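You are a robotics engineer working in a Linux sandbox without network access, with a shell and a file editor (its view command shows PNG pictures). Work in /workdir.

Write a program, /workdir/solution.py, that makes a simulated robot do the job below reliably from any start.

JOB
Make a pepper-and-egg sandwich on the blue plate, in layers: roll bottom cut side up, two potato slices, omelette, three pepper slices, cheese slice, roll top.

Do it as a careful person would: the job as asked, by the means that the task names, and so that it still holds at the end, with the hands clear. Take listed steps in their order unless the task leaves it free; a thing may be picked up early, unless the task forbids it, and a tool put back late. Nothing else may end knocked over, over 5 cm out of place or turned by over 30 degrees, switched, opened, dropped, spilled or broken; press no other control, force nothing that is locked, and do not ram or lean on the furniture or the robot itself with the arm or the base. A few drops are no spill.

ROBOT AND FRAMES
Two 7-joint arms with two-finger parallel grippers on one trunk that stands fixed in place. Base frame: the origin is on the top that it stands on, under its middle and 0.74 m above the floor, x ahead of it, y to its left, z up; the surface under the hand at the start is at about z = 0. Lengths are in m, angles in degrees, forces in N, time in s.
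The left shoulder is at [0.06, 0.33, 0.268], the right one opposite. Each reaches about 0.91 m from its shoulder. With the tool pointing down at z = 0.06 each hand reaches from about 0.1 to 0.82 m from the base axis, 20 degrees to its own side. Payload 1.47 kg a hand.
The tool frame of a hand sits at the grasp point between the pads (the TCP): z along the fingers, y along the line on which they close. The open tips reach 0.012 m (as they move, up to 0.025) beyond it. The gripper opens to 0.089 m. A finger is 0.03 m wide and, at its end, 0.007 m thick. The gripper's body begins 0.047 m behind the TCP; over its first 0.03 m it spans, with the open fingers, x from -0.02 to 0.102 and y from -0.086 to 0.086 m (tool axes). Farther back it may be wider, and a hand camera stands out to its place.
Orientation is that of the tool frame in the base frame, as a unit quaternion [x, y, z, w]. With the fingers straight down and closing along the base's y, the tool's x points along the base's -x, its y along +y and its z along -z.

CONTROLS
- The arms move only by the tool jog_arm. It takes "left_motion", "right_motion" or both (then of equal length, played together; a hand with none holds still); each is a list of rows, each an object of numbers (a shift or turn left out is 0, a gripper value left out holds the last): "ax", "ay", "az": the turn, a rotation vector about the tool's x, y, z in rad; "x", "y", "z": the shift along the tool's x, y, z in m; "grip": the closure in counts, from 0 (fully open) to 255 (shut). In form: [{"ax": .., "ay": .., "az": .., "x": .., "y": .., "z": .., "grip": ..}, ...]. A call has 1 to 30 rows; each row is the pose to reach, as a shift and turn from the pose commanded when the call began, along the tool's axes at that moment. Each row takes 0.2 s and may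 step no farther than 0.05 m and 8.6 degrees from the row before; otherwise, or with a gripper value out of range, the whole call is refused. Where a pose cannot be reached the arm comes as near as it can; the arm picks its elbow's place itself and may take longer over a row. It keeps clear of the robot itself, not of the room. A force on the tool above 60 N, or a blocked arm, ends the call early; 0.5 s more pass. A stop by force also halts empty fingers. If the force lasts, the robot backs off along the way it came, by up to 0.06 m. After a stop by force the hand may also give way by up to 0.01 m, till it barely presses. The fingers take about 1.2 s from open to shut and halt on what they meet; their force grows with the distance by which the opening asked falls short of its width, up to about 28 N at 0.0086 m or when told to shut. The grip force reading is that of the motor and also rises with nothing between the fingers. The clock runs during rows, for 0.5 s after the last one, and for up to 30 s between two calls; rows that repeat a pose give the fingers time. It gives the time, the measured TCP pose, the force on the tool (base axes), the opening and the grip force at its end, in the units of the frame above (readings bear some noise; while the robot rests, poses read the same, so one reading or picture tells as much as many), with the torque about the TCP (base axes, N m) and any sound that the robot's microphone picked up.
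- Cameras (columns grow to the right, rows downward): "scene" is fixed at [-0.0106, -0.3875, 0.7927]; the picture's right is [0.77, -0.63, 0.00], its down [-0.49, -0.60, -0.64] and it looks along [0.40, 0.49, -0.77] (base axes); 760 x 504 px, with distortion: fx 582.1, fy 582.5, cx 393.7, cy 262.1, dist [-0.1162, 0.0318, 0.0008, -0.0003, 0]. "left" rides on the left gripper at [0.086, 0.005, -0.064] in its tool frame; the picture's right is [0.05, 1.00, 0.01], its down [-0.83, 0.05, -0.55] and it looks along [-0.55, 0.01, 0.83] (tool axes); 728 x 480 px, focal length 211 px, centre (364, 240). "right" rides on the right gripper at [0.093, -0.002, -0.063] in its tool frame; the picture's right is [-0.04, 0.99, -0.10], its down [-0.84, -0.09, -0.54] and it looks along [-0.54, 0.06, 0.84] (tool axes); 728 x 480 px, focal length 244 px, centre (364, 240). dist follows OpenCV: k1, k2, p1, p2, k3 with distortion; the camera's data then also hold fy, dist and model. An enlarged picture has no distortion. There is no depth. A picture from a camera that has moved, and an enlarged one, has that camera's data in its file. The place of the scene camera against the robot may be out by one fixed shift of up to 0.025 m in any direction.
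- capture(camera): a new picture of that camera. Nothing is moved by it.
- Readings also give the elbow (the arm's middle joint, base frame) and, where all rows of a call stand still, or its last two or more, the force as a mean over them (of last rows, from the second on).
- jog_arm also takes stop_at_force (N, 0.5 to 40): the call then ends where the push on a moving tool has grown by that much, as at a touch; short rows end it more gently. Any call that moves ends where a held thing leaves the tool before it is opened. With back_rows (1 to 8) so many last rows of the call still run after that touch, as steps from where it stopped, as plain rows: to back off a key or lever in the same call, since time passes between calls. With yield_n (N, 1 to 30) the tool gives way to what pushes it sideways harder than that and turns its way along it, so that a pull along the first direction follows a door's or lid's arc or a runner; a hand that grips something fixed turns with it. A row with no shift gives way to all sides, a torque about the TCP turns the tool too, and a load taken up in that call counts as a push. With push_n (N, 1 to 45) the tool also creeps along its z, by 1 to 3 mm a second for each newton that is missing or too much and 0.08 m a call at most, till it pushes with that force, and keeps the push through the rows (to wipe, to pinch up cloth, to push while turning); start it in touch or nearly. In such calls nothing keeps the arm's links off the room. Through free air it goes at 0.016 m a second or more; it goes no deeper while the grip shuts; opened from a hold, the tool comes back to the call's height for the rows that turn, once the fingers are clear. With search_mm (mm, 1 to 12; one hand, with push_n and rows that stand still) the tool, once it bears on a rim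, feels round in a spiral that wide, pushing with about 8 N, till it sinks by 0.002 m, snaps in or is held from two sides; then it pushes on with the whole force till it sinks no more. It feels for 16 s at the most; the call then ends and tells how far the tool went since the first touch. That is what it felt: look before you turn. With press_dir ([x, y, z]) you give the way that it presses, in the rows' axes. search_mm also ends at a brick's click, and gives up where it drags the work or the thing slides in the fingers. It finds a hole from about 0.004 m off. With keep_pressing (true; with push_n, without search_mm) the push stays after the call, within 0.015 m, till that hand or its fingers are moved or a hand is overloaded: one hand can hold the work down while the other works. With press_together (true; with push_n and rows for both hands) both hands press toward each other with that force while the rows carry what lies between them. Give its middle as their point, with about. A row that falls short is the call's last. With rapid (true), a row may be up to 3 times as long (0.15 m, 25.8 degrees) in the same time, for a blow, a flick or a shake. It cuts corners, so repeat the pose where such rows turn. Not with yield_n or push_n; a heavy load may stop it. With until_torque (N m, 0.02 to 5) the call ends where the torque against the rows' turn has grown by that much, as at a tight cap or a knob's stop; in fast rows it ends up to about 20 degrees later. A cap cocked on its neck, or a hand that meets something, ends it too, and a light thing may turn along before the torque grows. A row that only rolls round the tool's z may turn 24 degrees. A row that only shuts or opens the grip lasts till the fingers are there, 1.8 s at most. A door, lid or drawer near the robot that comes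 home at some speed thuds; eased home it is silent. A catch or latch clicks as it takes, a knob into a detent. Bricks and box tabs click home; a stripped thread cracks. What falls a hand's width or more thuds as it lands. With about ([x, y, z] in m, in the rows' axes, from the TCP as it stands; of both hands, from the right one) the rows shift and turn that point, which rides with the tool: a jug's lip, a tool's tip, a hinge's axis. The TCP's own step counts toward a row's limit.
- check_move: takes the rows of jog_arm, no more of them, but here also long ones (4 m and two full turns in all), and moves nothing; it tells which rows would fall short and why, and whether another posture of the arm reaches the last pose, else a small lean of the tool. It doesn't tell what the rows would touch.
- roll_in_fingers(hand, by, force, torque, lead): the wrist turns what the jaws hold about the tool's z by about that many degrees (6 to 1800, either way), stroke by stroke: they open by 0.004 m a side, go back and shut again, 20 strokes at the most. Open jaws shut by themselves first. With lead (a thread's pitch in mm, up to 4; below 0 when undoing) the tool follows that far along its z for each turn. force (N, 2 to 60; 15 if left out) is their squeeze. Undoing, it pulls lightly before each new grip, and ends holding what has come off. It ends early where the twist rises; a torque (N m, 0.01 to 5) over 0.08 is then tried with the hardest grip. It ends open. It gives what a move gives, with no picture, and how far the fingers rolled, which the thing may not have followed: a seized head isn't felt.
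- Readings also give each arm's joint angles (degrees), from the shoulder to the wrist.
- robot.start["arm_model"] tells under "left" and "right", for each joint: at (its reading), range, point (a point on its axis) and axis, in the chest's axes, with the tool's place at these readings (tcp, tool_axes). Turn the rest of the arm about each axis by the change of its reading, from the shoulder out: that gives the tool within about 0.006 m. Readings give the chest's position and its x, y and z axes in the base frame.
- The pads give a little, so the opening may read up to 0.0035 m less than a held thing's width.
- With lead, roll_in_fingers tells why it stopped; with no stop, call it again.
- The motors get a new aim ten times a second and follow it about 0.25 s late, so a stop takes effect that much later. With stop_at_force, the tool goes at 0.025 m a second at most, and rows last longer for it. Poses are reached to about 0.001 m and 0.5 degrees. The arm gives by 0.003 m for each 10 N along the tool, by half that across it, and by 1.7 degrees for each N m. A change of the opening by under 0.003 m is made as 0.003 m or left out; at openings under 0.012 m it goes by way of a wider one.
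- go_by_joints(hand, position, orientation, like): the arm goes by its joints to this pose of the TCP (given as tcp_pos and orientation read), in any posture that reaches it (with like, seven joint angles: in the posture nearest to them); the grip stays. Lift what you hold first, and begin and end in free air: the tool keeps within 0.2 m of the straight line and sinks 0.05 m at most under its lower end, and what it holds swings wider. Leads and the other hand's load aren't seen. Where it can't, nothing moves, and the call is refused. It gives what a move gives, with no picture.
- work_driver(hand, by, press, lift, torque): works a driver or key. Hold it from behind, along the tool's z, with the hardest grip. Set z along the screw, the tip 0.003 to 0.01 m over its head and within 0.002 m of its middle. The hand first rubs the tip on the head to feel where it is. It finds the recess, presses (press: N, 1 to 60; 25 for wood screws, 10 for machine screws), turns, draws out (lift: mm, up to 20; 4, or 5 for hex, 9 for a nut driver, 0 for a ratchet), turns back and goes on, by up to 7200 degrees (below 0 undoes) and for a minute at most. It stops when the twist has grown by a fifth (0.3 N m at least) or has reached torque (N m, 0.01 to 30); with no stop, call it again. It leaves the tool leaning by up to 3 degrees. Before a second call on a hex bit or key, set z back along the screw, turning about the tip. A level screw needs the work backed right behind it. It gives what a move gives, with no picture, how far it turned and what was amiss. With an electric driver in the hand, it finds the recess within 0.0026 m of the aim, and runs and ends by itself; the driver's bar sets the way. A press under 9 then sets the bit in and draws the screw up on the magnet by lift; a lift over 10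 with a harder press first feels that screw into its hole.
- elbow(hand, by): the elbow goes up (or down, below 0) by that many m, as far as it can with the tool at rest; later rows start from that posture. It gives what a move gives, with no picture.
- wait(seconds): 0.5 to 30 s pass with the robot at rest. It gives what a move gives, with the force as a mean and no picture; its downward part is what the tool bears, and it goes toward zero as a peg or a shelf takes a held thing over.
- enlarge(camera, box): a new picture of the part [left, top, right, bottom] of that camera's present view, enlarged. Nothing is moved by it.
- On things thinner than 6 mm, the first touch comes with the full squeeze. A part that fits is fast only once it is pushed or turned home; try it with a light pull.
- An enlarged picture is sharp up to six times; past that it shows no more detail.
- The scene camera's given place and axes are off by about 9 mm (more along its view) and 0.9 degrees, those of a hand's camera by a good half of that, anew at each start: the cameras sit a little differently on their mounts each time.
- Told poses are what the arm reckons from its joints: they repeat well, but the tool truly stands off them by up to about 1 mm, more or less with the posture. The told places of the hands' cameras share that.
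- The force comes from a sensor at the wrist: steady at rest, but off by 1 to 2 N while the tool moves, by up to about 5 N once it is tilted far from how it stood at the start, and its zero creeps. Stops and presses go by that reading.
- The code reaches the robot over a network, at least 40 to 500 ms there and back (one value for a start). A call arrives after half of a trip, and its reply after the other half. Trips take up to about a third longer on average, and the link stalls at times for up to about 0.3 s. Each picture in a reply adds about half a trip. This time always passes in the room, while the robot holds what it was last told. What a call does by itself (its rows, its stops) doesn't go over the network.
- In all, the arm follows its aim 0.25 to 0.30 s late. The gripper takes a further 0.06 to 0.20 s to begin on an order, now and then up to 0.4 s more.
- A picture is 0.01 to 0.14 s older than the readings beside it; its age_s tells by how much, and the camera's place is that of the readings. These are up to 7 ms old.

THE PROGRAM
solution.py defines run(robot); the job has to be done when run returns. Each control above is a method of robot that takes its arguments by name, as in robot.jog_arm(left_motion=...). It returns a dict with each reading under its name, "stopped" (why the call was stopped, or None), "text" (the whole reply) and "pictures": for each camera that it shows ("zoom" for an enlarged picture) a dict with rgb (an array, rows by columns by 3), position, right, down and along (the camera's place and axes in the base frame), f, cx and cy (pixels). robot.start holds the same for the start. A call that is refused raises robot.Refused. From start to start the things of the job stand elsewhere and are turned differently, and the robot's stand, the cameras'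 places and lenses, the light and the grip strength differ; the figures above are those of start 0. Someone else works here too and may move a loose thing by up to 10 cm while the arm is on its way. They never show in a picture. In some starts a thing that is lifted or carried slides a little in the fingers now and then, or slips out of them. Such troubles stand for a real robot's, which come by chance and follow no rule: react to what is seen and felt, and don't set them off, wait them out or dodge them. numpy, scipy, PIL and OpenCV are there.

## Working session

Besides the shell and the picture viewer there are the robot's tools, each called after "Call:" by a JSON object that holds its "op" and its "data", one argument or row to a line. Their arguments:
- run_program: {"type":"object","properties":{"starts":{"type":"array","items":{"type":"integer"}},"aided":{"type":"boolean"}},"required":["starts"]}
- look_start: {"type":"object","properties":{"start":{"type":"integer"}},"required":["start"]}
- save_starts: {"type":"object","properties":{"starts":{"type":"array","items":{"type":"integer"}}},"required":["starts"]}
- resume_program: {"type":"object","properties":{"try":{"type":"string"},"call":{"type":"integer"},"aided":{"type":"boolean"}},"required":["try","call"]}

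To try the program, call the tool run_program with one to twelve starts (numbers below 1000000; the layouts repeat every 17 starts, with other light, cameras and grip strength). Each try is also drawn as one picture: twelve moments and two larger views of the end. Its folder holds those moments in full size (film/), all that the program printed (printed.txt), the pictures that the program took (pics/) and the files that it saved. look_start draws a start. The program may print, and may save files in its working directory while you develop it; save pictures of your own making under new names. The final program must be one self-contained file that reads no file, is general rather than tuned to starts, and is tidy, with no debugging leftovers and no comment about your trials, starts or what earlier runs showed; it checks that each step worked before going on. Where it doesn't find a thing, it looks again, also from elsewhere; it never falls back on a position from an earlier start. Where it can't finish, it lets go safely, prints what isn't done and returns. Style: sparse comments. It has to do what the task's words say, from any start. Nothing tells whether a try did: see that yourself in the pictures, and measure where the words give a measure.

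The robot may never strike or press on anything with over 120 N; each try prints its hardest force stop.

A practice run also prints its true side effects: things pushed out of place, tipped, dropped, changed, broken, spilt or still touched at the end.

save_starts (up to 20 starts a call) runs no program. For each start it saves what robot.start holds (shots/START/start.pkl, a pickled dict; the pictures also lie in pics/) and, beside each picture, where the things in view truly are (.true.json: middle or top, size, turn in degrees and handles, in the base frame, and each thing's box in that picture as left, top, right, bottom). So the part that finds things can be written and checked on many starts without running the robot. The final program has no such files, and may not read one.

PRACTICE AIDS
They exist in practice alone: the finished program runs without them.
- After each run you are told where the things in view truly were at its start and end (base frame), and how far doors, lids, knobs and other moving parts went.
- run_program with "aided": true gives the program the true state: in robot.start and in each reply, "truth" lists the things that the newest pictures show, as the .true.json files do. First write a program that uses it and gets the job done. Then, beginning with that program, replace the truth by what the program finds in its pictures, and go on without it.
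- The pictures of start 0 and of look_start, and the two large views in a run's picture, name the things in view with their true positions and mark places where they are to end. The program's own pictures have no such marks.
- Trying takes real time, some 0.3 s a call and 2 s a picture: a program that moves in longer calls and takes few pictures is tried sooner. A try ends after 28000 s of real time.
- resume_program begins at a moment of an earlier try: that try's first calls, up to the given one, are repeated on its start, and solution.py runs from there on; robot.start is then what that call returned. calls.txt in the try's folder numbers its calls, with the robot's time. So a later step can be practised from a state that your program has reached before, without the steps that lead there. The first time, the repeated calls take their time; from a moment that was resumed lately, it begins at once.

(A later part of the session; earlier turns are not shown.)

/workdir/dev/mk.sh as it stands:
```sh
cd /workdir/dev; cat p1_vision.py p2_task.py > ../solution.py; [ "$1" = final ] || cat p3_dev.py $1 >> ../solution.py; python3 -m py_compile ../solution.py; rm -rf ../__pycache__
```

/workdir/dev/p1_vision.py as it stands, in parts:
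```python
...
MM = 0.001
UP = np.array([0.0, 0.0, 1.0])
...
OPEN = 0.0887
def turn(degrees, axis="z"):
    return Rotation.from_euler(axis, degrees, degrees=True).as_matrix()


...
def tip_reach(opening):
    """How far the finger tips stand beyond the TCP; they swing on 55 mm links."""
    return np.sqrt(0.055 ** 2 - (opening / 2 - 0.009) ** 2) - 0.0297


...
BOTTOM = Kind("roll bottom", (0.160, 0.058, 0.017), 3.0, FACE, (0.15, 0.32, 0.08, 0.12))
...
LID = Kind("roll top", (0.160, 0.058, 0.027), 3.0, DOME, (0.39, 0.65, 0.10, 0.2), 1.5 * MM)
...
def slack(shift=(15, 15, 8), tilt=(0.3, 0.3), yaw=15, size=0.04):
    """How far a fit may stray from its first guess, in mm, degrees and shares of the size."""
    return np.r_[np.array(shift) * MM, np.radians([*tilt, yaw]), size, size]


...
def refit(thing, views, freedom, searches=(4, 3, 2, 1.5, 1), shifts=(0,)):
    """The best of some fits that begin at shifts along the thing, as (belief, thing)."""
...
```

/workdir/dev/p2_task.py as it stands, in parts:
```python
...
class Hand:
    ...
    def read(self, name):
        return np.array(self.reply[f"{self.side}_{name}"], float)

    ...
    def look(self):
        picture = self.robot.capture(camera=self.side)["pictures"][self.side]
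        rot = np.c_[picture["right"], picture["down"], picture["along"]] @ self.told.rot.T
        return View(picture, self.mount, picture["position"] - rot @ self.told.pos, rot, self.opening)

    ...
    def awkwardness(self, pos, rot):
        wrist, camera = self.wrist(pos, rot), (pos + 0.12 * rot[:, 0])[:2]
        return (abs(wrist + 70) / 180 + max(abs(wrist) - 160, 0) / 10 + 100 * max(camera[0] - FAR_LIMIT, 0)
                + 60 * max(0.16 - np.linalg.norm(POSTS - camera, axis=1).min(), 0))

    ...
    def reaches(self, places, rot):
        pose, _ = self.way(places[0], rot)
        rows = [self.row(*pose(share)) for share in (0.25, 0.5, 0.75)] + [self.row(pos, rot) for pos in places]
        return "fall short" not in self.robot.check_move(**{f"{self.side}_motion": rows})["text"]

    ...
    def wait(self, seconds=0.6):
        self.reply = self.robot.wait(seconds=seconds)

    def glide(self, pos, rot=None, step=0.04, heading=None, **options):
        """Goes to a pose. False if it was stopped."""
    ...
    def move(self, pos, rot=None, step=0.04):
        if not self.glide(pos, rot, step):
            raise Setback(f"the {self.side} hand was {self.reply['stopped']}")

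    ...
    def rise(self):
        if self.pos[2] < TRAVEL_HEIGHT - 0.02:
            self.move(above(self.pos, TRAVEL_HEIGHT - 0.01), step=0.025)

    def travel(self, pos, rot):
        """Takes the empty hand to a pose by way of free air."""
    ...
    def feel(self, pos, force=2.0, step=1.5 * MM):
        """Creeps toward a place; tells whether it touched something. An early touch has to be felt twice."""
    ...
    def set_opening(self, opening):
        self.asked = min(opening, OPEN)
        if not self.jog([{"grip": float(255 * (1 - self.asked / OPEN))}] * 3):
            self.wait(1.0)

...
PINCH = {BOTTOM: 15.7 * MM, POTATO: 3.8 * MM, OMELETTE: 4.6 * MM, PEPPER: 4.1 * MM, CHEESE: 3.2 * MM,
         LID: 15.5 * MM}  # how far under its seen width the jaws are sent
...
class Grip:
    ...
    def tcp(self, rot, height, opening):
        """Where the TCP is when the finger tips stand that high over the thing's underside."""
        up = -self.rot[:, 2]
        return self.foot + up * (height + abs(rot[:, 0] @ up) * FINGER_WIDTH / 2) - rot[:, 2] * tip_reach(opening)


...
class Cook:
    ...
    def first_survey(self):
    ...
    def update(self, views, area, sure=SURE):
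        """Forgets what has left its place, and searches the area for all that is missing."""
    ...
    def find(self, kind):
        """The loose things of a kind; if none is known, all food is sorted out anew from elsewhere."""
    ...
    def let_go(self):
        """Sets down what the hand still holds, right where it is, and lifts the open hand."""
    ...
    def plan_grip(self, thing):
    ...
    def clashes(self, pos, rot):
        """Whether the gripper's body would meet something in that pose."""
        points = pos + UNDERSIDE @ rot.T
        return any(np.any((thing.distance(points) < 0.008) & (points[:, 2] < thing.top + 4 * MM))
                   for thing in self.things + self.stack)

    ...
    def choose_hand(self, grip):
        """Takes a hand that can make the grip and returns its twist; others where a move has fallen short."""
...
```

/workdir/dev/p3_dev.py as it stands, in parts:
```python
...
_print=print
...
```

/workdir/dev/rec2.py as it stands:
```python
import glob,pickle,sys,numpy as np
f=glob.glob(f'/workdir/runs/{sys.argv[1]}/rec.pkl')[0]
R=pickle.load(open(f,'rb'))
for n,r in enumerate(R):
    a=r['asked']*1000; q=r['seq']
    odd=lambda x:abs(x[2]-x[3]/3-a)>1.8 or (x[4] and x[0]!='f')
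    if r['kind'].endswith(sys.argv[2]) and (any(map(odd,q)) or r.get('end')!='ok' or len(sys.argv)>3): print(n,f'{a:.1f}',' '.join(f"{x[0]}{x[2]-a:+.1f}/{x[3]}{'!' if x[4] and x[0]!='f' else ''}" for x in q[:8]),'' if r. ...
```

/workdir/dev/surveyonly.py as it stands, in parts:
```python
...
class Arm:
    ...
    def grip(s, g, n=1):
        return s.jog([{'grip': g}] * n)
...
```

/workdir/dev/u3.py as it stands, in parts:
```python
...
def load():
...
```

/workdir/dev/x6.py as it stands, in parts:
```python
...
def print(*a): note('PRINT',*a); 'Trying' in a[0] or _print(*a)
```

```bash
cd /workdir/dev; python3 rec2.py 060_start459745 top all | cut -c1-130 | head -30; python3 rec2.py 060_start73421 bottom all | cut -c1-130 | head -30; python3 rec2.py 060_start29 top all | cut -c1-130 | head -8; cat x1.py x3.py | cut -c1-200
```

```text
0 46.7 g+4.0/7.2! w+0.5/1.6 w+0.5/1.5 m+0.5/1.3 m+0.5/1.5 m+0.5/1.3 m+0.5/1.5 f+0.5/2.0 
1 46.0 g+0.8/2.2 w+0.8/2.3 m+0.8/1.2 m+0.8/1.9 m+0.8/2.0 m+0.8/1.7 f+0.8/1.9 m+0.8/1.6 
2 47.0 g+0.6/1.8! w+0.6/1.1 w+0.6/1.6 m+0.6/1.5 m+0.6/1.6 m+0.6/1.3 m+0.6/1.9 f+0.6/1.2 
3 48.1 g-1.3/2.0 w-1.3/2.1 m-1.3/1.7 m-1.3/1.8 m-1.3/1.2 m-1.3/1.6 f-1.3/1.8 m-1.3/1.2 
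4 49.2 g-0.1/0.8 w-0.1/1.6 m-0.1/1.1 m-0.1/1.1 m-0.1/0.3 w-0.1/0.6 m-0.1/0.6 f-0.1/0.8 
5 45.1 g+0.9/2.6 w+0.9/2.5 m+0.9/2.0 m+0.9/2.6 m+0.9/1.8 m+0.9/2.3 f+0.9/1.8 m+0.9/2.6 
6 46.3 g-1.4/3.5 w-1.4/3.2 m-1.8/3.1 m-1.8/3.0 m-1.8/2.8 m-1.8/2.6 f-1.8/2.5 m-1.8/3.4 
7 47.2 g+0.4/1.9 w+0.4/1.2 m+0.4/0.9 m+0.4/0.7 m+0.4/1.9 m+0.4/1.6 f+0.4/1.2 m+0.4/1.1 
8 48.3 g+0.1/1.0 w+0.1/0.9 m+0.1/1.2 m+0.1/1.0 m+0.1/1.4 m+0.1/2.0 f+0.1/1.0 m+0.1/1.8 
9 49.4 g-0.6/1.1 w-0.6/1.5 m-0.6/1.1 m-0.6/0.8 m-0.6/0.8 m-0.6/1.2 f-0.6/1.7 m-0.6/1.1 
10 45.4 g-1.7/4.4 w-1.7/4.4 m-2.1/4.1 m-2.1/4.0 m-2.1/3.7 m-2.1/4.0 f-1.7/3.9 m-2.1/3.6 
11 46.4 g+3.1/0.5! w-0.4/2.0 w-0.4/2.7 m-0.4/1.8 m-0.4/2.6 m-0.4/1.8 m-0.4/2.1 f-0.4/2.5 
12 47.4 g-0.2/2.1 w-0.2/1.5 m-0.2/1.4 m-0.2/1.6 m-0.2/1.9 m-0.2/1.5 f-0.2/1.8 m-0.2/1.8 
13 48.4 g-0.4/2.0 w-0.4/1.5 m-0.4/1.5 m-0.4/0.9 m-0.4/1.4 m-0.4/0.9 f-0.4/1.7 m-0.4/0.9 
14 49.4 g-0.3/1.3 w-0.3/0.8 m-0.3/1.0 m-0.3/1.1 m-0.3/0.6 m-0.3/0.6 f-0.3/0.7 m-0.3/1.1 
15 45.5 g+0.5/3.0! w+0.5/2.0 w+0.5/2.0 m+0.5/2.2 m+0.5/1.9 m+0.5/1.6 m+0.5/1.8 f+0.5/2.1 
16 46.5 g-1.6/2.8 w-1.6/2.8 m-1.6/2.5 m-1.6/2.5 m-1.6/3.0 m-1.6/2.3 f-1.6/3.2 m-1.6/3.0 
17 47.5 g+0.5/1.5! w+0.5/1.3 w+0.5/1.1 m+0.5/0.9 m+0.5/1.2 m+0.5/1.3 m+0.5/0.8 f+0.5/2.0 
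18 48.5 g-0.5/0.9 w-0.5/0.9 m-0.5/1.2 m-0.5/1.1 m-0.5/0.8 m-0.5/1.4 f-0.5/1.8 m-0.5/1.1 
19 49.5 g+0.8/0.5! w+0.8/0.6 w+0.8/1.1 m+0.4/0.1 w+0.4/0.0 m+0.4/0.0 D
40 41.6 g+1.7/4.0 w+1.7/3.7 m+1.3/4.1 m+1.3/4.0 m+1.3/4.0 m+1.3/3.8 f+1.3/3.4 m+1.7/4.1 
41 40.5 g+1.6/5.1 w+1.6/5.7 m+1.2/5.3 m+1.2/5.3 m+1.2/5.3 m+1.2/5.4 f+1.2/5.1 m+1.2/5.2 
42 41.6 g+1.7/4.2 w+1.7/3.3 m+1.7/3.5 m+1.7/3.9 m+1.7/3.7 m+1.7/3.8 f+1.7/4.1 m+1.7/3.9 
43 40.6 g+1.5/4.9 w+1.5/4.4 m+1.5/4.7 m+1.5/4.4 m+1.5/4.4 m+1.5/4.5 f+1.5/4.9 m+1.5/4.5 
44 41.2 g-0.2/5.0 w-0.2/6.2 m-0.2/6.3 m-0.2/5.8 m-0.2/6.1 m-0.2/5.7 f-0.2/5.7 m-0.2/5.6 
45 40.2 g+1.5/4.3 w+1.5/4.3 m+1.5/4.7 m+1.5/4.6 m+1.5/4.1 m+1.5/4.5 f+1.5/4.8 m+1.5/4.9 
20 48.0 g+1.3/2.5 w+1.3/3.1 m+1.3/2.4 m+1.3/2.4 m+1.3/2.3 m+1.3/2.4 f+1.3/2.1 m+1.3/2.3 
21 49.0 g+0.6/2.4 w+0.9/2.7 m+0.6/1.9 m+0.6/1.8 m+0.6/2.0 m+0.6/2.8 f+0.6/2.2 m+0.6/2.5 
22 50.0 g+0.8/2.5 w+0.8/2.3 m+0.8/1.6 m+0.8/1.7 m+0.8/1.6 m+0.8/1.2 f+0.8/1.5 m+0.8/1.2 
23 51.1 g+0.8/1.6 w+0.8/1.4 m+0.8/1.1 m+0.8/1.1 m+0.8/0.2 w+0.8/0.9 m+0.8/1.4 f+0.5/0.8 
24 52.1 g+1.8/4.3! w+0.7/1.0 w+0.7/1.0 m+0.7/0.4 w+0.7/1.3 m+0.7/0.5 w+0.7/0.5 m+0.7/0.9 D
0 47.0 g+1.5/2.9 w+1.5/3.6 m+1.0/2.4 m+1.0/2.8 m+1.0/3.0 m+1.0/2.8 f+1.0/2.3 m+1.0/2.7 
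1 48.0 g+0.8/2.3 w+0.8/2.5 m+0.8/2.7 m+0.8/2.2 m+0.8/2.0 m+0.8/2.2 f+0.8/2.3 m+0.8/2.1 
2 49.0 g+0.5/1.8 w+0.5/2.3 m+0.5/1.5 m+0.5/2.1 m+0.5/1.5 m+0.5/1.6 f+0.5/2.0 f+0.5/1.6 
3 49.5 g-0.7/2.7 w-0.7/2.6 m-0.7/2.8 m-0.7/2.8 m-0.7/1.9 m-0.7/2.5 f-0.7/2.8 m-0.7/2.4 
4 50.6 g+0.6/1.6 w+0.6/1.8 m-0.1/1.1! w-0.1/1.3 m-0.1/0.8 m-0.1/0.7 m-0.1/1.3 m-0.1/1.5 
5 46.0 g+1.3/2.5 w+1.3/2.8 m+0.7/2.3 m+0.7/2.4 m+0.7/2.1 m+0.7/2.5 f+0.7/2.8 m+0.7/2.5 
6 47.1 g+0.4/1.9 w+0.4/2.6 m+0.4/2.2 m+0.4/1.9 m+0.4/2.0! w+0.4/2.0 m+0.4/1.3 m+0.4/1.6 
7 47.8 g+0.7/2.3 w+0.7/1.7 m+0.7/1.4 m+0.7/1.6 m+0.7/0.8 m+0.7/1.2 f+0.7/0.9 m+0.7/1.3 

def run(robot):
    h=Hand(robot,'right'); l=Hand(robot,'left')
    t=Thing(LID,np.array([.1688,.2131,.0202]),np.array(ROT),np.array(LID.size))
    def table():
      print('left',l.read('joint angles'))
      for name,R in (('tilt',t.rot),('flat',turn(91))):
        for a in (0,180):
          out=[]
          for lean in (0,10,20,30):
            rot=R@downward(a); rot=max((rot@turn(s*lean,'y') for s in (1,-1)),key=lambda r:r[1,2])
            s=''
            for z in (0.145,0.12,0.09,0.03):
              p=t.pos-rot[:,2]*.02; p[2]=z
              r=robot.check_move(right_motion=[h.row(p,rot)])
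              s+='+' if 'in reach' in r['text'] else '-'
            out.append(f'{lean}:{s}')
          print(name,a,*out)
      return r
    r=table(); print({k:v for k,v in r.items() if k!='text'})
    l.reply=robot.elbow(hand='left',by=0.3); table()
    l.travel(np.array([0.2,0.68,0.3]),downward(150));l.reply=robot.elbow(hand='left',by=0.3); table(); l.look()
    l.travel(np.array([0.47,0.42,0.3]),downward(90)); l.reply=robot.elbow(hand='left',by=0.3);table()

import time as _t
_rng=np.random.default_rng(int(_t.time()*1000)%100000)
_carry=Cook.carry
DROPS=Counter()
def carry(self,held,pos,rot,step,heading=None):
    part=self.to_do()[0]
    if heading is not None and DROPS[part]<1 and _rng.random()<0.5:
        DROPS[part]+=1; h=self.hand
        far=np.linalg.norm(pos-h.pos); share=1-_rng.random()*min(1,0.2/max(far,1e-3))
        h.glide(*h.way(pos,rot,heading)[0](share**0.5),step)
        h.set_opening(max(h.opening,held.size[1])+0.004); note('DROP',held.kind.name,'rel plate',mm((h.pos-self.plate.pos)@self.plate.rot)); h.wait()
        self.lose(held,h.pos,'slipped')
    return _carry(self,held,pos,rot,step,heading)
Cook.carry=carry
def print(*a): note('PRINT',*a); 'Trying' in a[0] or _print(*a)
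```

```bash
cd /workdir/runs; for r in 057 058 059 061; do echo "=== $r"; tail -n 22 ${r}_start459745/solution.py | cut -c1-190 | grep -v '^$' | tail -n 16; head -c 2200 ${r}_start459745/printed.txt; done; cat 042_start73421/printed.txt
```

```text
=== 057
def run(robot):
    def p(s): print(s['time'],s['stopped'],s['left_gripper_width'],s['left_gripper_force'],s['left_tcp_pos'],s['left_force'])
    p(robot.start)
    for i in range(4): p(robot.wait(seconds=0.5))
    raise SystemError('probe')
452.7 None 0.0526 0.1 [0.317, 0.229, 0.0279] [0.2, -0.2, -0.1]
453.8 None 0.0429 7.8 [0.3171, 0.2287, 0.029] [-1.2, 0.0, 2.4]
455.0 None 0.0449 4.4 [0.3168, 0.2289, 0.0288] [0.0, -0.1, 0.4]
456.1 None 0.0449 4.6 [0.3167, 0.229, 0.0288] [0.0, -0.1, 0.7]
457.2 None 0.0449 5.0 [0.3166, 0.229, 0.0288] [-0.2, -0.1, 0.8]
Traceback (most recent call last):
  File "solution.py", line 5, in run
    raise SystemError('probe')
SystemError: probe
=== 058
def run(robot):
    def p(s): print(s['time'],s['stopped'],s['left_gripper_width'],s['left_gripper_force'],s['left_tcp_pos'],s['left_force'])
    p(robot.start)
    r=robot.check_move(left_motion=[{'x':0.001}]); print(list(r), r['text'][:200])
    r=robot.capture(camera='left'); print(list(r), r['text'][:200])
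    for i in range(2): p(robot.wait(seconds=0.5))
    raise SystemError('probe')
531.3 None 0.0425 5.0 [0.4141, 0.226, 0.0303] [-1.1, 0.6, 3.6]
['stopped', 'text', 'every row is in reach', 'pictures'] every row is in reach
['stopped', 'text', 'taken', 'pictures'] taken
532.8 None 0.0425 5.6 [0.4143, 0.226, 0.0303] [-0.3, 0.4, 2.7]
534.0 None 0.0425 5.9 [0.4143, 0.226, 0.0303] [-0.3, 0.4, 2.8]
Traceback (most recent call last):
  File "solution.py", line 7, in run
    raise SystemError('probe')
SystemError: probe
=== 059
def run(robot):
    g=lambda w:255*(1-w/88.7)
    def f(s,t): return f"{s['time']-t:.1f}:{s['left_gripper_width']*1000:.1f}/{s['left_gripper_force']}/z{s['left_force'][2]:.0f}{'!' if s['stopped'] else ''}"
    robot.jog_arm(left_motion=[{'z':-0.002}])
    k=1
    for n in (1,2,3,4,5,1,2,3,4,5,1,2,3,4,5):
        t=robot.jog_arm(left_motion=[{'grip':g(72)}]*3)['time']
        k=-k; out=[f(robot.jog_arm(left_motion=[{'grip':g(43.1),'x':k*0.0011*(i%2==0)} for i in range(n)]),t)]
        for i in range(4):
            k=-k; out.append(f(robot.jog_arm(left_motion=[{'x':k*0.0011}]),t))
        print(' '.join(out))
    raise SystemError('probe')
1.6:45.2/7.7/z4 2.5:44.9/6.4/z3 3.4:44.9/6.1/z3 4.2:44.9/6.1/z3 5.1:44.9/6.0/z3
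1.1:47.6/12.2/z5 2.7:44.9/4.9/z3 4.1:44.9/5.8/z2 5.0:44.9/5.3/z2 5.9:44.9/4.8/z0
1.9:44.1/4.9/z5 2.8:44.5/4.2/z3 3.6:44.5/4.2/z3 4.5:44.5/3.7/z4 5.4:44.5/3.7/z3
2.0:39.4/17.3/z5 2.6:49.9/0.9/z-0! 4.0:46.4/0.5/z-0! 5.4:46.0/8.1/z0! 6.2:46.8/9.5/z-0!
1.7:43.7/2.1/z2 2.6:44.1/2.7/z3 3.5:44.1/3.4/z2 4.4:44.1/3.0/z-0 5.2:43.7/2.2/z0
1.4:42.5/6.2/z-0 2.3:44.5/2.4/z-0! 3.8:47.2/1.5/z0 4.6:43.7/1.9/z-0 5.5:43.7/1.5/z-0
1.0:45.2/6.8/z0 1.9:43.7/2.7/z2 2.8:43.7/2.0/z-0 3.6:43.7/2.1/z-0 4.5:43.7/1.5/z-0
1.3:42.5/7.2/z2 2.1:41.3/3.4/z2 3.0:41.3/3.8/z3 3.8:41.7/4.1/z3 4.9:42.1/4.5/z2
2.1:44.1/2.3/z-2! 2.9:44.1/2.4/z-1 3.8:44.1/2.0/z-1 4.7:44.1/1.5/z-0 5.6:44.1/2.2/z-0
1.7:43.7/1.6/z2 2.6:43.7/2.2/z-1 3.4:43.7/2.2/z-0 4.3:43.7/1.7/z-0 5.2:43.7/2.5/z-1
1.4:42.9/4.9/z0 2.3:45.2/5.3/z-0! 3.1:42.9/2.6/z-0 4.0:42.9/2.6/z-0 4.9:42.9/2.1/z-0
1.3:44.1/3.5/z2 2.2:43.7/2.2/z2 3.0:43.7/2.5/z2 3.9:43.7/2.3/z3 4.8:43.7/2.3/z3
1.8:44.9/0.1/z-0 3.5:47.2/7.2/z0! 5.1:42.9/7.4/z-0! 6.0:45.2/2.3/z-0! 7.3:42.9/2.3/z0
1.5:43.7/2.3/z2 2.4:43.7/2.6/z2 3.2:43.7/2.4/z2 4.1:43.7/1.9/z-0 5.1:43.7/2.0/z-0
2.3:44.1/1.7/z-0! 3.2:44.1/1.1/z-0 4.1:44.1/2.1/z-1 5.0:44.1/1.6/z-1 5.8:44.1/2.0/z-1
Traceback (most recent call last):
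  File "solution.py", line 12, in run
    raise SystemError('probe')
SystemError: probe
=== 061
    g=lambda w:255*(1-w/88.7)
    def f(s,t): return f"{s['time']-t:.1f}:{s['left_gripper_width']*1000:.1f}/{s['left_gripper_force']}{'!' if s['stopped'] else ''}"
    A=42.4
    S={'r3':[A+15,A+12,A+9,A+6,A+3],'r5':[A+13,A+8,A+3.2],'two':[A+3.2]*3,'one':[]}
    for name,pre in S.items():
        out=[]
        for n in (-2,-1,0,1,2,3,4):
          for rep in range(2):
            ws=(pre+[A]*6)[:len(pre)+n] if n>0 else None
            if ws is None: continue
            t=robot.jog_arm(left_motion=[{'grip':g(66)}]*3)['time']
            s=(-1)**rep
            a=f(robot.jog_arm(left_motion=[{'grip':g(w),'x':s*0.0015*(i%2==0)} for i,w in enumerate(ws)]),t)
            out.append(f"{n}) {a} {f(robot.wait(seconds=1.0),t).split(':')[1]}")
        print(name,' | '.join(out))
    raise SystemExit
r3 1) 2.4:44.1/5.3 44.1/5.3 | 1) 1.9:42.1/12.3 42.5/3.5 | 2) 2.0:41.3/4.0 41.3/3.6 | 2) 2.7:41.7/3.1 41.7/3.9 | 3) 2.5:45.6/1.8! 42.5/4.6 | 3) 2.3:42.1/3.4 42.1/2.9 | 4) 2.4:42.1/2.5 42.1/3.0 | 4) 2.5:41.3/3.5 41.7/2.9
r5 1) 2.0:41.7/3.1 41.7/2.9 | 1) 2.0:41.7/2.9 41.7/2.9 | 2) 2.2:41.7/3.4 41.7/3.0 | 2) 2.1:41.7/3.3 41.7/3.3 | 3) 1.8:43.3/2.6 43.3/2.8 | 3) 1.9:40.6/4.2 40.6/4.5 | 4) 2.1:41.7/3.1 41.7/3.7 | 4) 2.0:43.3/3.6 43.3/2.7
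two 1) 1.7:41.3/4.9 41.0/4.4 | 1) 2.1:42.9/5.8 41.3/10.7 | 2) 2.2:42.1/3.5 42.1/2.3 | 2) 2.2:43.7/6.6! 43.3/2.3 | 3) 1.9:43.3/3.3 43.3/3.1 | 3) 2.3:43.3/4.9! 41.3/3.6 | 4) 2.0:41.0/3.3 41.0/4.2 | 4) 2.1:40.6/3.7 40.6/4.4
one 1) 1.6:43.3/2.5 42.9/1.9 | 1) 1.5:37.8/14.5 42.1/2.3 | 2) 1.1:43.7/3.8 42.9/1.7 | 2) 1.0:42.5/8.2 42.1/8.4 | 3) 1.3:43.3/2.4 43.3/2.5 | 3) 1.3:43.3/3.3 42.9/2.3 | 4) 2.1:43.7/6.4! 43.3/2.4 | 4) 1.5:43.3/2.4 43.3/2.1
44.8>46.7:4.5 45.6>47.3:3.8 44.0>46.1:4.7 45.6>47.6:3.4 44.0>46.4:4.7 45.2>46.7:4.3 44.4>46.7:4.7
43.4>44.7:4.6 44.2>46.1:3.2 42.6>44.4:4.8 44.2>45.5:3.3 42.6>44.4:4.4 43.8>45.5:3.4 43.0>44.7:3.8
```

```bash
cd /workdir; cat > solution.py <<'E'
import numpy as np
from scipy.spatial.transform import Rotation
def run(robot):
    g=lambda w:255*(1-w/88.7)
    s=robot.start; t=s['time']; R=Rotation.from_quat(s['left_orientation']).as_matrix()
    def f(s): return f"{s['time']-t:.1f}:{s['left_gripper_width']*1000:.1f}/{s['left_gripper_force']}/z{s['left_force'][2]:.1f}/h{s['left_tcp_pos'][2]*1000:.0f}{'!' if s['stopped'] else ''}"
    def up(d): return f(robot.jog_arm(left_motion=[dict(zip('xyz',map(float,R.T@[0,0,d/1000])))]))
    print(*[up(d) for d in (2,2,2,2,3,3,5,5,5,5,5,5,5,5,5,5,10,10)])
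    raise SystemExit
E
```

```text
(no output)
```

Call:
{"op": "resume_program", "data": {
  "try": "063_start800897",
  "call": 41,
  "aided": true
}}

```text
start 800897: the program ran to its end; ended at 129 s after 18 calls; force stops 0; side effects: sub roll bottom broken; sub roll bottom is still touched; picture: runs/066_start800897/film.png
truly, at the start (base frame, m): roll bottom middle [0.49, 0.315, 0.011], turned 37.0 degrees; potato slice middle [0.441, -0.333, 0.013], turned -48.0 degrees; potato slice middle [0.51, -0.335, 0.013], turned -142.0 degrees; omelette middle [0.352, -0.291, 0.015], turned 119.0 degrees; roasted pepper slice middle [0.39, -0.217, 0.011], turned -117.0 degrees; roasted pepper slice middle [0.451, -0.228, 0.011], turned -94.0 degrees; roasted pepper slice middle [0.51, -0.233, 0.011], turned -50.0 degrees; cheese slice middle [0.29, 0.18, 0.029], turned 0.0 degrees; roll top middle [0.227, -0.001, 0.013], turned 102.0 degrees; blue oval plate middle [0.374, -0.043, 0.011], turned -71.0 degrees; black griddle middle [0.421, -0.277, 0.01], turned 101.0 degrees; beech cutting board middle [0.394, -0.045, -0.003], turned -85.0 degrees; cheddar block middle [0.29, 0.183, 0.015], turned 160.0 degrees
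truly, at the end (base frame, m): roll bottom middle [0.495, 0.318, 0.083], turned 37.0 degrees; omelette middle [0.352, -0.291, 0.015], turned 119.0 degrees; roasted pepper slice middle [0.39, -0.217, 0.011], turned -117.0 degrees; cheese slice middle [0.29, 0.18, 0.029], turned 0.0 degrees; blue oval plate middle [0.374, -0.043, 0.011], turned -71.0 degrees; cheddar block middle [0.29, 0.183, 0.015], turned 160.0 degrees; napkin middle [0.23, -0.624, 0.008], its own corners [[0.275, -0.591, -0.008], [0.331, -0.661, -0.008], [0.235, -0.692, -0.008], [0.137, -0.508, -0.008]], 33% lying open; black griddle middle [0.421, -0.278, 0.01], turned 101.0 degrees; beech cutting board middle [0.394, -0.045, -0.003], turned -85.0 degrees
0.9:44.4/4.8/z0.2/h28 2.9:49.6/12.4/z-0.7/h30! 4.5:47.4/16.1/z-0.5/h33! 6.0:49.2/7.1/z0.1/h35 7.3:47.7/4.6/z-0.5/h38! 8.8:43.7/1.8/z-1.4/h40 9.7:43.7/1.6/z-1.3/h45 10.5:43.7/1.9/z-1.1/h50 11.4:43.7/1.6/z-1.0/h56 12.3:43.7/1.9/z-1.0/h61 13.2:43.7/1.2/z-1.4/h66 14.1:43.7/1.7/z-0.9/h70 15.0:43.7/1.8/z-0.9/h76 15.9:43.7/1.9/z-1.3/h81 16.8:43.7/1.6/z-1.0/h86 17.7:43.7/1.3/z-1.4/h91 18.6:43.7/2.0/z-1.3/h101 19.5:43.7/1.7/z-1.2/h111
```

```bash
cd /workdir; cat > solution.py <<'E'
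import numpy as np
from scipy.spatial.transform import Rotation
def run(robot):
    g=lambda w:255*(1-w/88.7)
    s=robot.start; t=s['time']; R=Rotation.from_quat(s['left_orientation']).as_matrix()
    def f(s): return f"{s['left_gripper_width']*1000:.1f}/{s['left_gripper_force']}{'!' if s['stopped'] else ''}"
    def up(d): return f(robot.jog_arm(left_motion=[dict(zip('xyz',map(float,R.T@[0,0,d/1000])))]))
    def w(x): return f'[{x}]'+f(robot.jog_arm(left_motion=[{'grip':g(x)}]*3))+' '+f(robot.wait(seconds=0.5))
    for e in (46.4,47.5,48.5,46.4,47.5,48.5,49.5,46.4,47.5,48.5,49.5):
        print(w(e),'|',*[up(d) for d in (2,2,5,10,-10,-7,-2)],'|',w(72) and '',w(43.2))
    raise SystemExit
E
```

```text
(no output)
```

Call:
{"op": "resume_program", "data": {
  "try": "063_start800897",
  "call": 41,
  "aided": true
}}

```text
start 800897: the program ran to its end; ended at 281 s after 143 calls; force stops 0; side effects: sub roll bottom broken; sub roll bottom is still touched; picture: runs/067_start800897/film.png
truly, at the start (base frame, m): roll bottom middle [0.49, 0.315, 0.011], turned 37.0 degrees; potato slice middle [0.441, -0.333, 0.013], turned -48.0 degrees; potato slice middle [0.51, -0.335, 0.013], turned -142.0 degrees; omelette middle [0.352, -0.291, 0.015], turned 119.0 degrees; roasted pepper slice middle [0.39, -0.217, 0.011], turned -117.0 degrees; roasted pepper slice middle [0.451, -0.228, 0.011], turned -94.0 degrees; roasted pepper slice middle [0.51, -0.233, 0.011], turned -50.0 degrees; cheese slice middle [0.29, 0.18, 0.029], turned 0.0 degrees; roll top middle [0.227, -0.001, 0.013], turned 102.0 degrees; blue oval plate middle [0.374, -0.043, 0.011], turned -71.0 degrees; black griddle middle [0.421, -0.277, 0.01], turned 101.0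 degrees; beech cutting board middle [0.394, -0.045, -0.003], turned -85.0 degrees; cheddar block middle [0.29, 0.183, 0.015], turned 160.0 degrees
truly, at the end (base frame, m): roll bottom middle [0.498, 0.321, 0.016], turned 10.0 degrees; omelette middle [0.352, -0.292, 0.015], turned 119.0 degrees; roasted pepper slice middle [0.39, -0.218, 0.011], turned -117.0 degrees; cheese slice middle [0.291, 0.179, 0.029], turned 0.0 degrees; blue oval plate middle [0.374, -0.044, 0.011], turned -71.0 degrees; cheddar block middle [0.29, 0.182, 0.015], turned 160.0 degrees; napkin middle [0.23, -0.624, 0.008], its own corners [[0.275, -0.591, -0.008], [0.331, -0.661, -0.008], [0.235, -0.692, -0.008], [0.137, -0.508, -0.008]], 33% lying open; beech cutting board middle [0.394, -0.046, -0.003], turned -85.0 degrees; black griddle middle [0.421, -0.279, 0.01], turned 101.0 degrees
[46.4]46.6/2.0 49.2/7.5 | 47.4/1.6 47.4/1.8 47.4/1.1 47.4/1.3 47.4/1.8 47.4/1.1 47.4/2.4 |  [43.2]44.8/2.8 44.8/2.7
[47.5]48.1/1.2 48.1/1.0 | 48.1/0.9 48.1/1.4 48.1/1.8 48.1/1.6 48.1/1.8 48.1/1.2 48.1/1.3 |  [43.2]48.1/6.5! 42.2/2.7
[48.5]48.8/0.0 48.8/0.4 | 48.8/0.7 48.8/0.7 48.8/0.5 48.8/0.9 48.8/0.5 48.8/0.0 48.8/0.3 |  [43.2]44.4/1.2! 44.4/0.5
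[46.4]47.4/0.5 47.4/0.4 | 47.4/0.0 47.4/0.6 47.4/0.1 47.4/0.1 47.4/0.3 47.4/0.1 47.4/0.9 |  [43.2]41.4/3.1 41.4/2.7
[47.5]48.5/0.0 48.5/0.3 | 48.5/0.2 48.5/0.2 48.5/0.3 48.5/0.2 48.5/0.2 48.5/0.1 48.5/0.6 |  [43.2]43.3/1.9 43.3/1.9
[48.5]48.8/0.0 48.8/0.3 | 48.8/0.0 48.8/0.2 48.8/0.1 48.8/0.1 48.8/0.1 48.8/0.1 48.8/0.1 |  [43.2]43.3/1.5 43.3/2.3
[49.5]49.2/0.9 49.2/0.7 | 49.2/0.1 49.2/0.3 49.2/0.1 49.2/0.2 49.2/0.0 49.6/0.6 49.6/1.3 |  [43.2]42.2/1.4! 42.2/1.0
[46.4]46.6/0.3 46.6/0.5 | 46.6/0.5 46.6/0.1 46.6/0.0 46.6/0.0 46.6/0.0 46.6/0.9 46.6/1.2 |  [43.2]43.3/0.3 43.3/1.1
[47.5]47.7/0.5 47.7/0.3 | 47.7/0.2 47.4/0.3 47.4/0.1 47.4/0.1 47.4/0.1 47.7/0.8 47.7/0.2 |  [43.2]40.7/2.3 40.7/2.2
[48.5]48.5/0.0 48.5/0.1 | 48.8/0.1 48.5/0.1 48.5/0.1 48.5/0.0 48.5/0.1 48.8/0.5 48.8/0.5 |  [43.2]42.5/1.8 42.2/1.2
[49.5]49.2/0.1 49.2/0.4 | 49.2/0.1 49.2/0.1 49.2/0.1 49.2/0.0 49.2/0.1 49.2/0.1 49.2/0.4 |  [43.2]40.0/1.8 40.0/1.5
```

```bash
cd /workdir/dev; cat > x12.py <<'E'

# pinch geometry experiment
Hand.look=_look; refit=_refit; Cook.update=[c.cell_contents for c in Cook.update.__closure__ if c.cell_contents.__name__=='update'][0]
def run(robot):
    cook=Cook(robot); cook.first_survey()
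    for kind in (LID,BOTTOM):
        thing=cook.find(kind)[0]; grip=cook.plan_grip(thing); cook.choose_hand(grip); h=cook.hand; out=[]
        foot=thing.pos+grip.rot@[0,0,thing.size[2]/2]
        for lean,shift,yaw,spare in ((0,0,0,1),(55,0,0,1),(40,0,0,1),(25,0,0,1),(10,0,0,1),(0,14,0,1),(0,28,0,1),(0,0,0,1)):
            grip.foot=foot+grip.rot[:,0]*shift*MM
            opts=sorted((grip.rot@turn(f)@turn(lean,'y') for f in (0,180)),key=lambda r:h.awkwardness(foot,r))
            opts=[r for r in opts if not cook.clashes(grip.tcp(r,0,.044),r) and h.reaches([grip.tcp(r,z,.07) for z in (.1,.04,0)],r)]
            if not opts: out.append(f'{lean}/{shift}:x'); continue
            rot=opts[0]; A=grip.width-PINCH[kind]
            def rd():
                F=[]
                for _ in range(3): h.wait(.5); F.append(h.squeeze)
                return f"{(h.opening-A)*1000:+.1f}/{np.mean(F):.1f}/z{h.read('force')[2]:.0f}"
            try:
                h.travel(grip.tcp(rot,.05,.044),rot); h.set_opening(.074); h.move(grip.tcp(rot,.012,.044),rot)
                h.feel(grip.tcp(rot,-.004,.074))
                h.move(h.pos-rot[:,2]*(tip_reach(.044)-tip_reach(.074))+UP*spare*MM)
                h.set_opening(A); a=rd(); p=h.pos; h.glide(p+UP*.006); b=rd(); h.glide(p+UP*.001)
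                out.append(f'{lean}/{shift}: {a} {b}'); h.set_opening(.074)
            except Setback as e: out.append(f'{lean}/{shift}:E'); h.set_opening(.074)
            h.rise()
        _print(kind.name,f't{thing.tilt:.0f} A{A*1000:.1f}',' | '.join(out)); h.set_opening(OPEN)
    raise SystemExit
E
bash mk.sh x12.py
```

```text
(no output)
```

Call:
{"op": "run_program", "data": {
  "starts": [459745,73421],
  "aided": true
}}

```text
start 459745: the program ran to its end; ended at 524 s after 346 calls; force stops 0; side effects: sub roll bottom broken; sub roll top broken; picture: runs/068_start459745/film.png
truly, at the start (base frame, m): roll bottom middle [0.436, 0.239, 0.012], turned -35.0 degrees; potato slice middle [0.343, -0.29, 0.013], turned -120.0 degrees; potato slice middle [0.41, -0.312, 0.013], turned -22.0 degrees; omelette middle [0.253, -0.256, 0.015], turned 89.0 degrees; roasted pepper slice middle [0.319, -0.198, 0.012], turned -82.0 degrees; roasted pepper slice middle [0.367, -0.191, 0.012], turned 112.0 degrees; roasted pepper slice middle [0.418, -0.155, 0.012], turned 105.0 degrees; cheese slice middle [0.229, 0.207, 0.03], turned 113.0 degrees; roll top middle [0.317, 0.23, 0.017], turned 98.0 degrees; blue oval plate middle [0.283, 0.022, 0.012], turned -102.0 degrees; black griddle middle [0.322, -0.243, 0.01], turned 97.0 degrees; cheddar block middle [0.224, 0.208, 0.015], turned 107.0 degrees; beech cutting board middle [0.312, -0.016, -0.002], turned -88.0 degrees
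truly, at the end (base frame, m): roll bottom middle [0.442, 0.237, 0.012], turned -35.0 degrees; potato slice middle [0.343, -0.29, 0.013], turned -120.0 degrees; potato slice middle [0.41, -0.312, 0.013], turned -22.0 degrees; omelette middle [0.253, -0.256, 0.015], turned 89.0 degrees; roasted pepper slice middle [0.319, -0.198, 0.012], turned -82.0 degrees; roasted pepper slice middle [0.367, -0.191, 0.012], turned 112.0 degrees; roasted pepper slice middle [0.418, -0.155, 0.012], turned 105.0 degrees; cheese slice middle [0.229, 0.207, 0.03], turned 113.0 degrees; roll top middle [0.319, 0.221, 0.017], turned 99.0 degrees; blue oval plate middle [0.283, 0.022, 0.012], turned -102.0 degrees; cheddar block middle [0.224, 0.208, 0.015], turned 107.0 degrees; beech cutting board middle [0.312, -0.016, -0.002], turned -88.0 degrees; napkin middle [0.135, -0.587, 0.009], its own corners [[0.182, -0.557, -0.007], [0.234, -0.629, -0.007], [0.136, -0.656, -0.007], [0.048, -0.467, -0.007]], 33% lying open; black griddle middle [0.322, -0.243, 0.01], turned 97.0 degrees
roll top t1 A42.1 0/0: +1.6/6.8/z3 +1.2/6.4/z-1 | 55/0: +2.0/5.3/z-0 +2.0/5.0/z-2 | 40/0: -0.4/3.1/z0 -0.4/3.1/z-2 | 25/0: +0.8/2.0/z0 +0.8/2.0/z-1 | 10/0: +0.8/2.4/z2 +0.4/1.8/z-1 | 0/14: +0.8/2.2/z-0 +0.8/1.7/z-1 | 0/28: +0.4/1.9/z-0 +0.4/1.7/z-1 | 0/0: -0.8/2.7/z1 -0.8/2.6/z-1
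roll bottom t1 A42.8 0/0: +2.1/5.8/z3 +1.7/5.6/z-1 | 55/0: +2.1/5.8/z3 +1.7/5.8/z-1 | 40/0: +2.1/5.1/z2 +2.1/4.8/z-1 | 25/0: +2.1/5.7/z3 +2.1/5.8/z-0 | 10/0: +1.3/3.0/z2 +1.3/2.6/z-1 | 0/14: +1.3/3.0/z2 +1.3/2.6/z-1 | 0/28: +1.3/2.6/z2 +1.3/2.7/z-1 | 0/0: +1.3/2.8/z2 +0.9/2.7/z-1

start 73421: the program ran to its end; ended at 538 s after 347 calls; force stops 0; side effects: none; picture: runs/068_start73421/film.png
truly, at the start (base frame, m): roll bottom middle [0.471, 0.027, 0.011], turned -93.0 degrees; potato slice middle [0.421, -0.306, 0.012], turned 12.0 degrees; potato slice middle [0.504, -0.287, 0.012], turned -14.0 degrees; omelette middle [0.327, -0.256, 0.014], turned -88.0 degrees; roasted pepper slice middle [0.369, -0.179, 0.011], turned -43.0 degrees; roasted pepper slice middle [0.432, -0.179, 0.011], turned -68.0 degrees; roasted pepper slice middle [0.475, -0.165, 0.011], turned 138.0 degrees; cheese slice middle [0.232, 0.188, 0.027], turned 111.0 degrees; roll top middle [0.316, 0.263, 0.016], turned -35.0 degrees; blue oval plate middle [0.34, -0.004, 0.011], turned -79.0 degrees; black griddle middle [0.397, -0.254, 0.009], turned 101.0 degrees; cheddar block middle [0.228, 0.187, 0.013], turned -84.0 degrees; beech cutting board middle [0.38, -0.036, -0.003], turned -82.0 degrees
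truly, at the end (base frame, m): roll bottom middle [0.471, 0.021, 0.011], turned -93.0 degrees; potato slice middle [0.421, -0.306, 0.012], turned 12.0 degrees; omelette middle [0.327, -0.256, 0.014], turned -88.0 degrees; roasted pepper slice middle [0.369, -0.179, 0.011], turned -43.0 degrees; roasted pepper slice middle [0.432, -0.179, 0.011], turned -68.0 degrees; roasted pepper slice middle [0.475, -0.165, 0.011], turned 138.0 degrees; cheese slice middle [0.232, 0.188, 0.027], turned 111.0 degrees; roll top middle [0.316, 0.264, 0.016], turned -35.0 degrees; blue oval plate middle [0.34, -0.004, 0.011], turned -79.0 degrees; beech cutting board middle [0.38, -0.036, -0.003], turned -82.0 degrees; napkin middle [0.196, -0.581, 0.008], its own corners [[0.242, -0.548, -0.009], [0.296, -0.619, -0.009], [0.199, -0.649, -0.009], [0.104, -0.463, -0.009]], 33% lying open; black griddle middle [0.397, -0.254, 0.009], turned 101.0 degrees; cheddar block middle [0.228, 0.187, 0.013], turned -84.0 degrees
roll top t1 A42.6 0/0: +1.5/4.7/z4 +1.5/4.2/z-0 | 55/0: +2.1/3.9/z3 +2.1/4.0/z1 | 40/0: +1.5/4.6/z5 +1.5/4.3/z1 | 25/0: +1.8/3.9/z3 +1.8/3.7/z0 | 10/0: +2.1/3.8/z2 +2.1/3.5/z-0 | 0/14: +1.8/4.4/z3 +1.8/4.4/z-0 | 0/28: +1.8/4.0/z2 +1.8/4.0/z-0 | 0/0: +1.5/4.3/z4 +1.5/4.5/z-0
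roll bottom t1 A43.4 0/0: +1.8/5.3/z4 +1.8/4.4/z-0 | 55/0: +2.1/4.3/z3 +2.1/4.2/z-1 | 40/0: +1.8/4.9/z3 +1.8/4.6/z-0 | 25/0: +2.1/4.5/z3 +1.3/3.9/z-1 | 10/0: +1.8/3.6/z3 +1.8/3.1/z-0 | 0/14: +1.3/3.8/z3 +1.3/3.5/z-0 | 0/28: +1.8/3.5/z3 +1.3/3.2/z-0 | 0/0: +1.8/3.9/z3 +1.8/3.1/z0
```

```bash
cd /workdir/dev; cat > x13.py <<'E'

# light pinch experiment
Hand.look=_look; refit=_refit; Cook.update=[c.cell_contents for c in Cook.update.__closure__ if c.cell_contents.__name__=='update'][0]
REC=[]
def run(robot):
    cook=Cook(robot); cook.first_survey()
    for kind in (LID,BOTTOM):
      try:
        thing=cook.find(kind)[0]; grip=cook.plan_grip(thing); twist=cook.choose_hand(grip); h=cook.hand; W=grip.width
        def rd(n):
            out=[]
            for _ in range(n): h.wait(.5); out.append((round((h.opening-A)*1000,1),h.squeeze))
            return out
        for depth in (7,8,8,9,9,10,11,12,None):
            rot=grip.rot@twist; h.set_opening(OPEN); h.move(h.pos+UP*.03); 
            (h.travel if depth==7 else h.move)(grip.tcp(rot,.06,OPEN),rot)
            b,seen=refit(thing,[h.look()],slack((6,6,.7),(.5,.5),4,.04))
            change=seen.rot@thing.rot.T; grip=replace(grip,foot=seen.pos+change@(grip.foot-thing.pos),rot=change@grip.rot); thing.pos,thing.rot=seen.pos,seen.rot; rot=grip.rot@twist
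            REC.append(dict(kind=kind.name,depth=depth,W=W,seen=seen.size[1],reps=[]))
            if depth is None or seen.size[1]<W-2.2*MM: break
            A=W-depth*MM
            h.set_opening(grip.opening); h.move(grip.tcp(rot,.012,A),rot); h.feel(grip.tcp(rot,-.004,grip.opening))
            h.move(h.pos-rot[:,2]*(tip_reach(A)-tip_reach(grip.opening))+UP*(.6 if kind is LID else 2)*MM); p=h.pos
            for _ in range(7):
                t=h.reply['time']; h.set_opening(A); t=h.reply['time']-t; a=[(round((h.opening-A)*1000,1),h.squeeze)]+rd(2); ok=h.glide(p+UP*.005); b=rd(2); h.glide(p)
                REC[-1]['reps'].append((t,a,ok,b)); h.set_opening(grip.opening)
      except Setback as e: _print(e)
      cook.let_go(); pickle.dump(REC,open('rec.pkl','wb'))
    raise SystemExit
E
bash mk.sh x13.py; cat > rec4.py <<'E'
import glob,pickle,sys,numpy as np
for f in sorted(glob.glob(f'/workdir/runs/{sys.argv[1]}/rec.pkl')):
    print(f.split('/')[-2])
    for r in pickle.load(open(f,'rb')):
        print(f"  {r['kind'][5:8]} d{r['depth']} W{r['W']*1000:.1f} seen{r['seen']*1000:.1f}",' '.join(f"{b[-1][0]:+.1f}/{np.mean([x[1] for x in b]):.1f}{'h' if np.ptp([x[0] for x in a])>.9 else ''}{'' if ok else '!'}{'L' if abs(a[-1][0]-b[-1][0])>.85 else ''}" for t,a,ok,b in r['reps']))
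E
```

```text
(no output)
```

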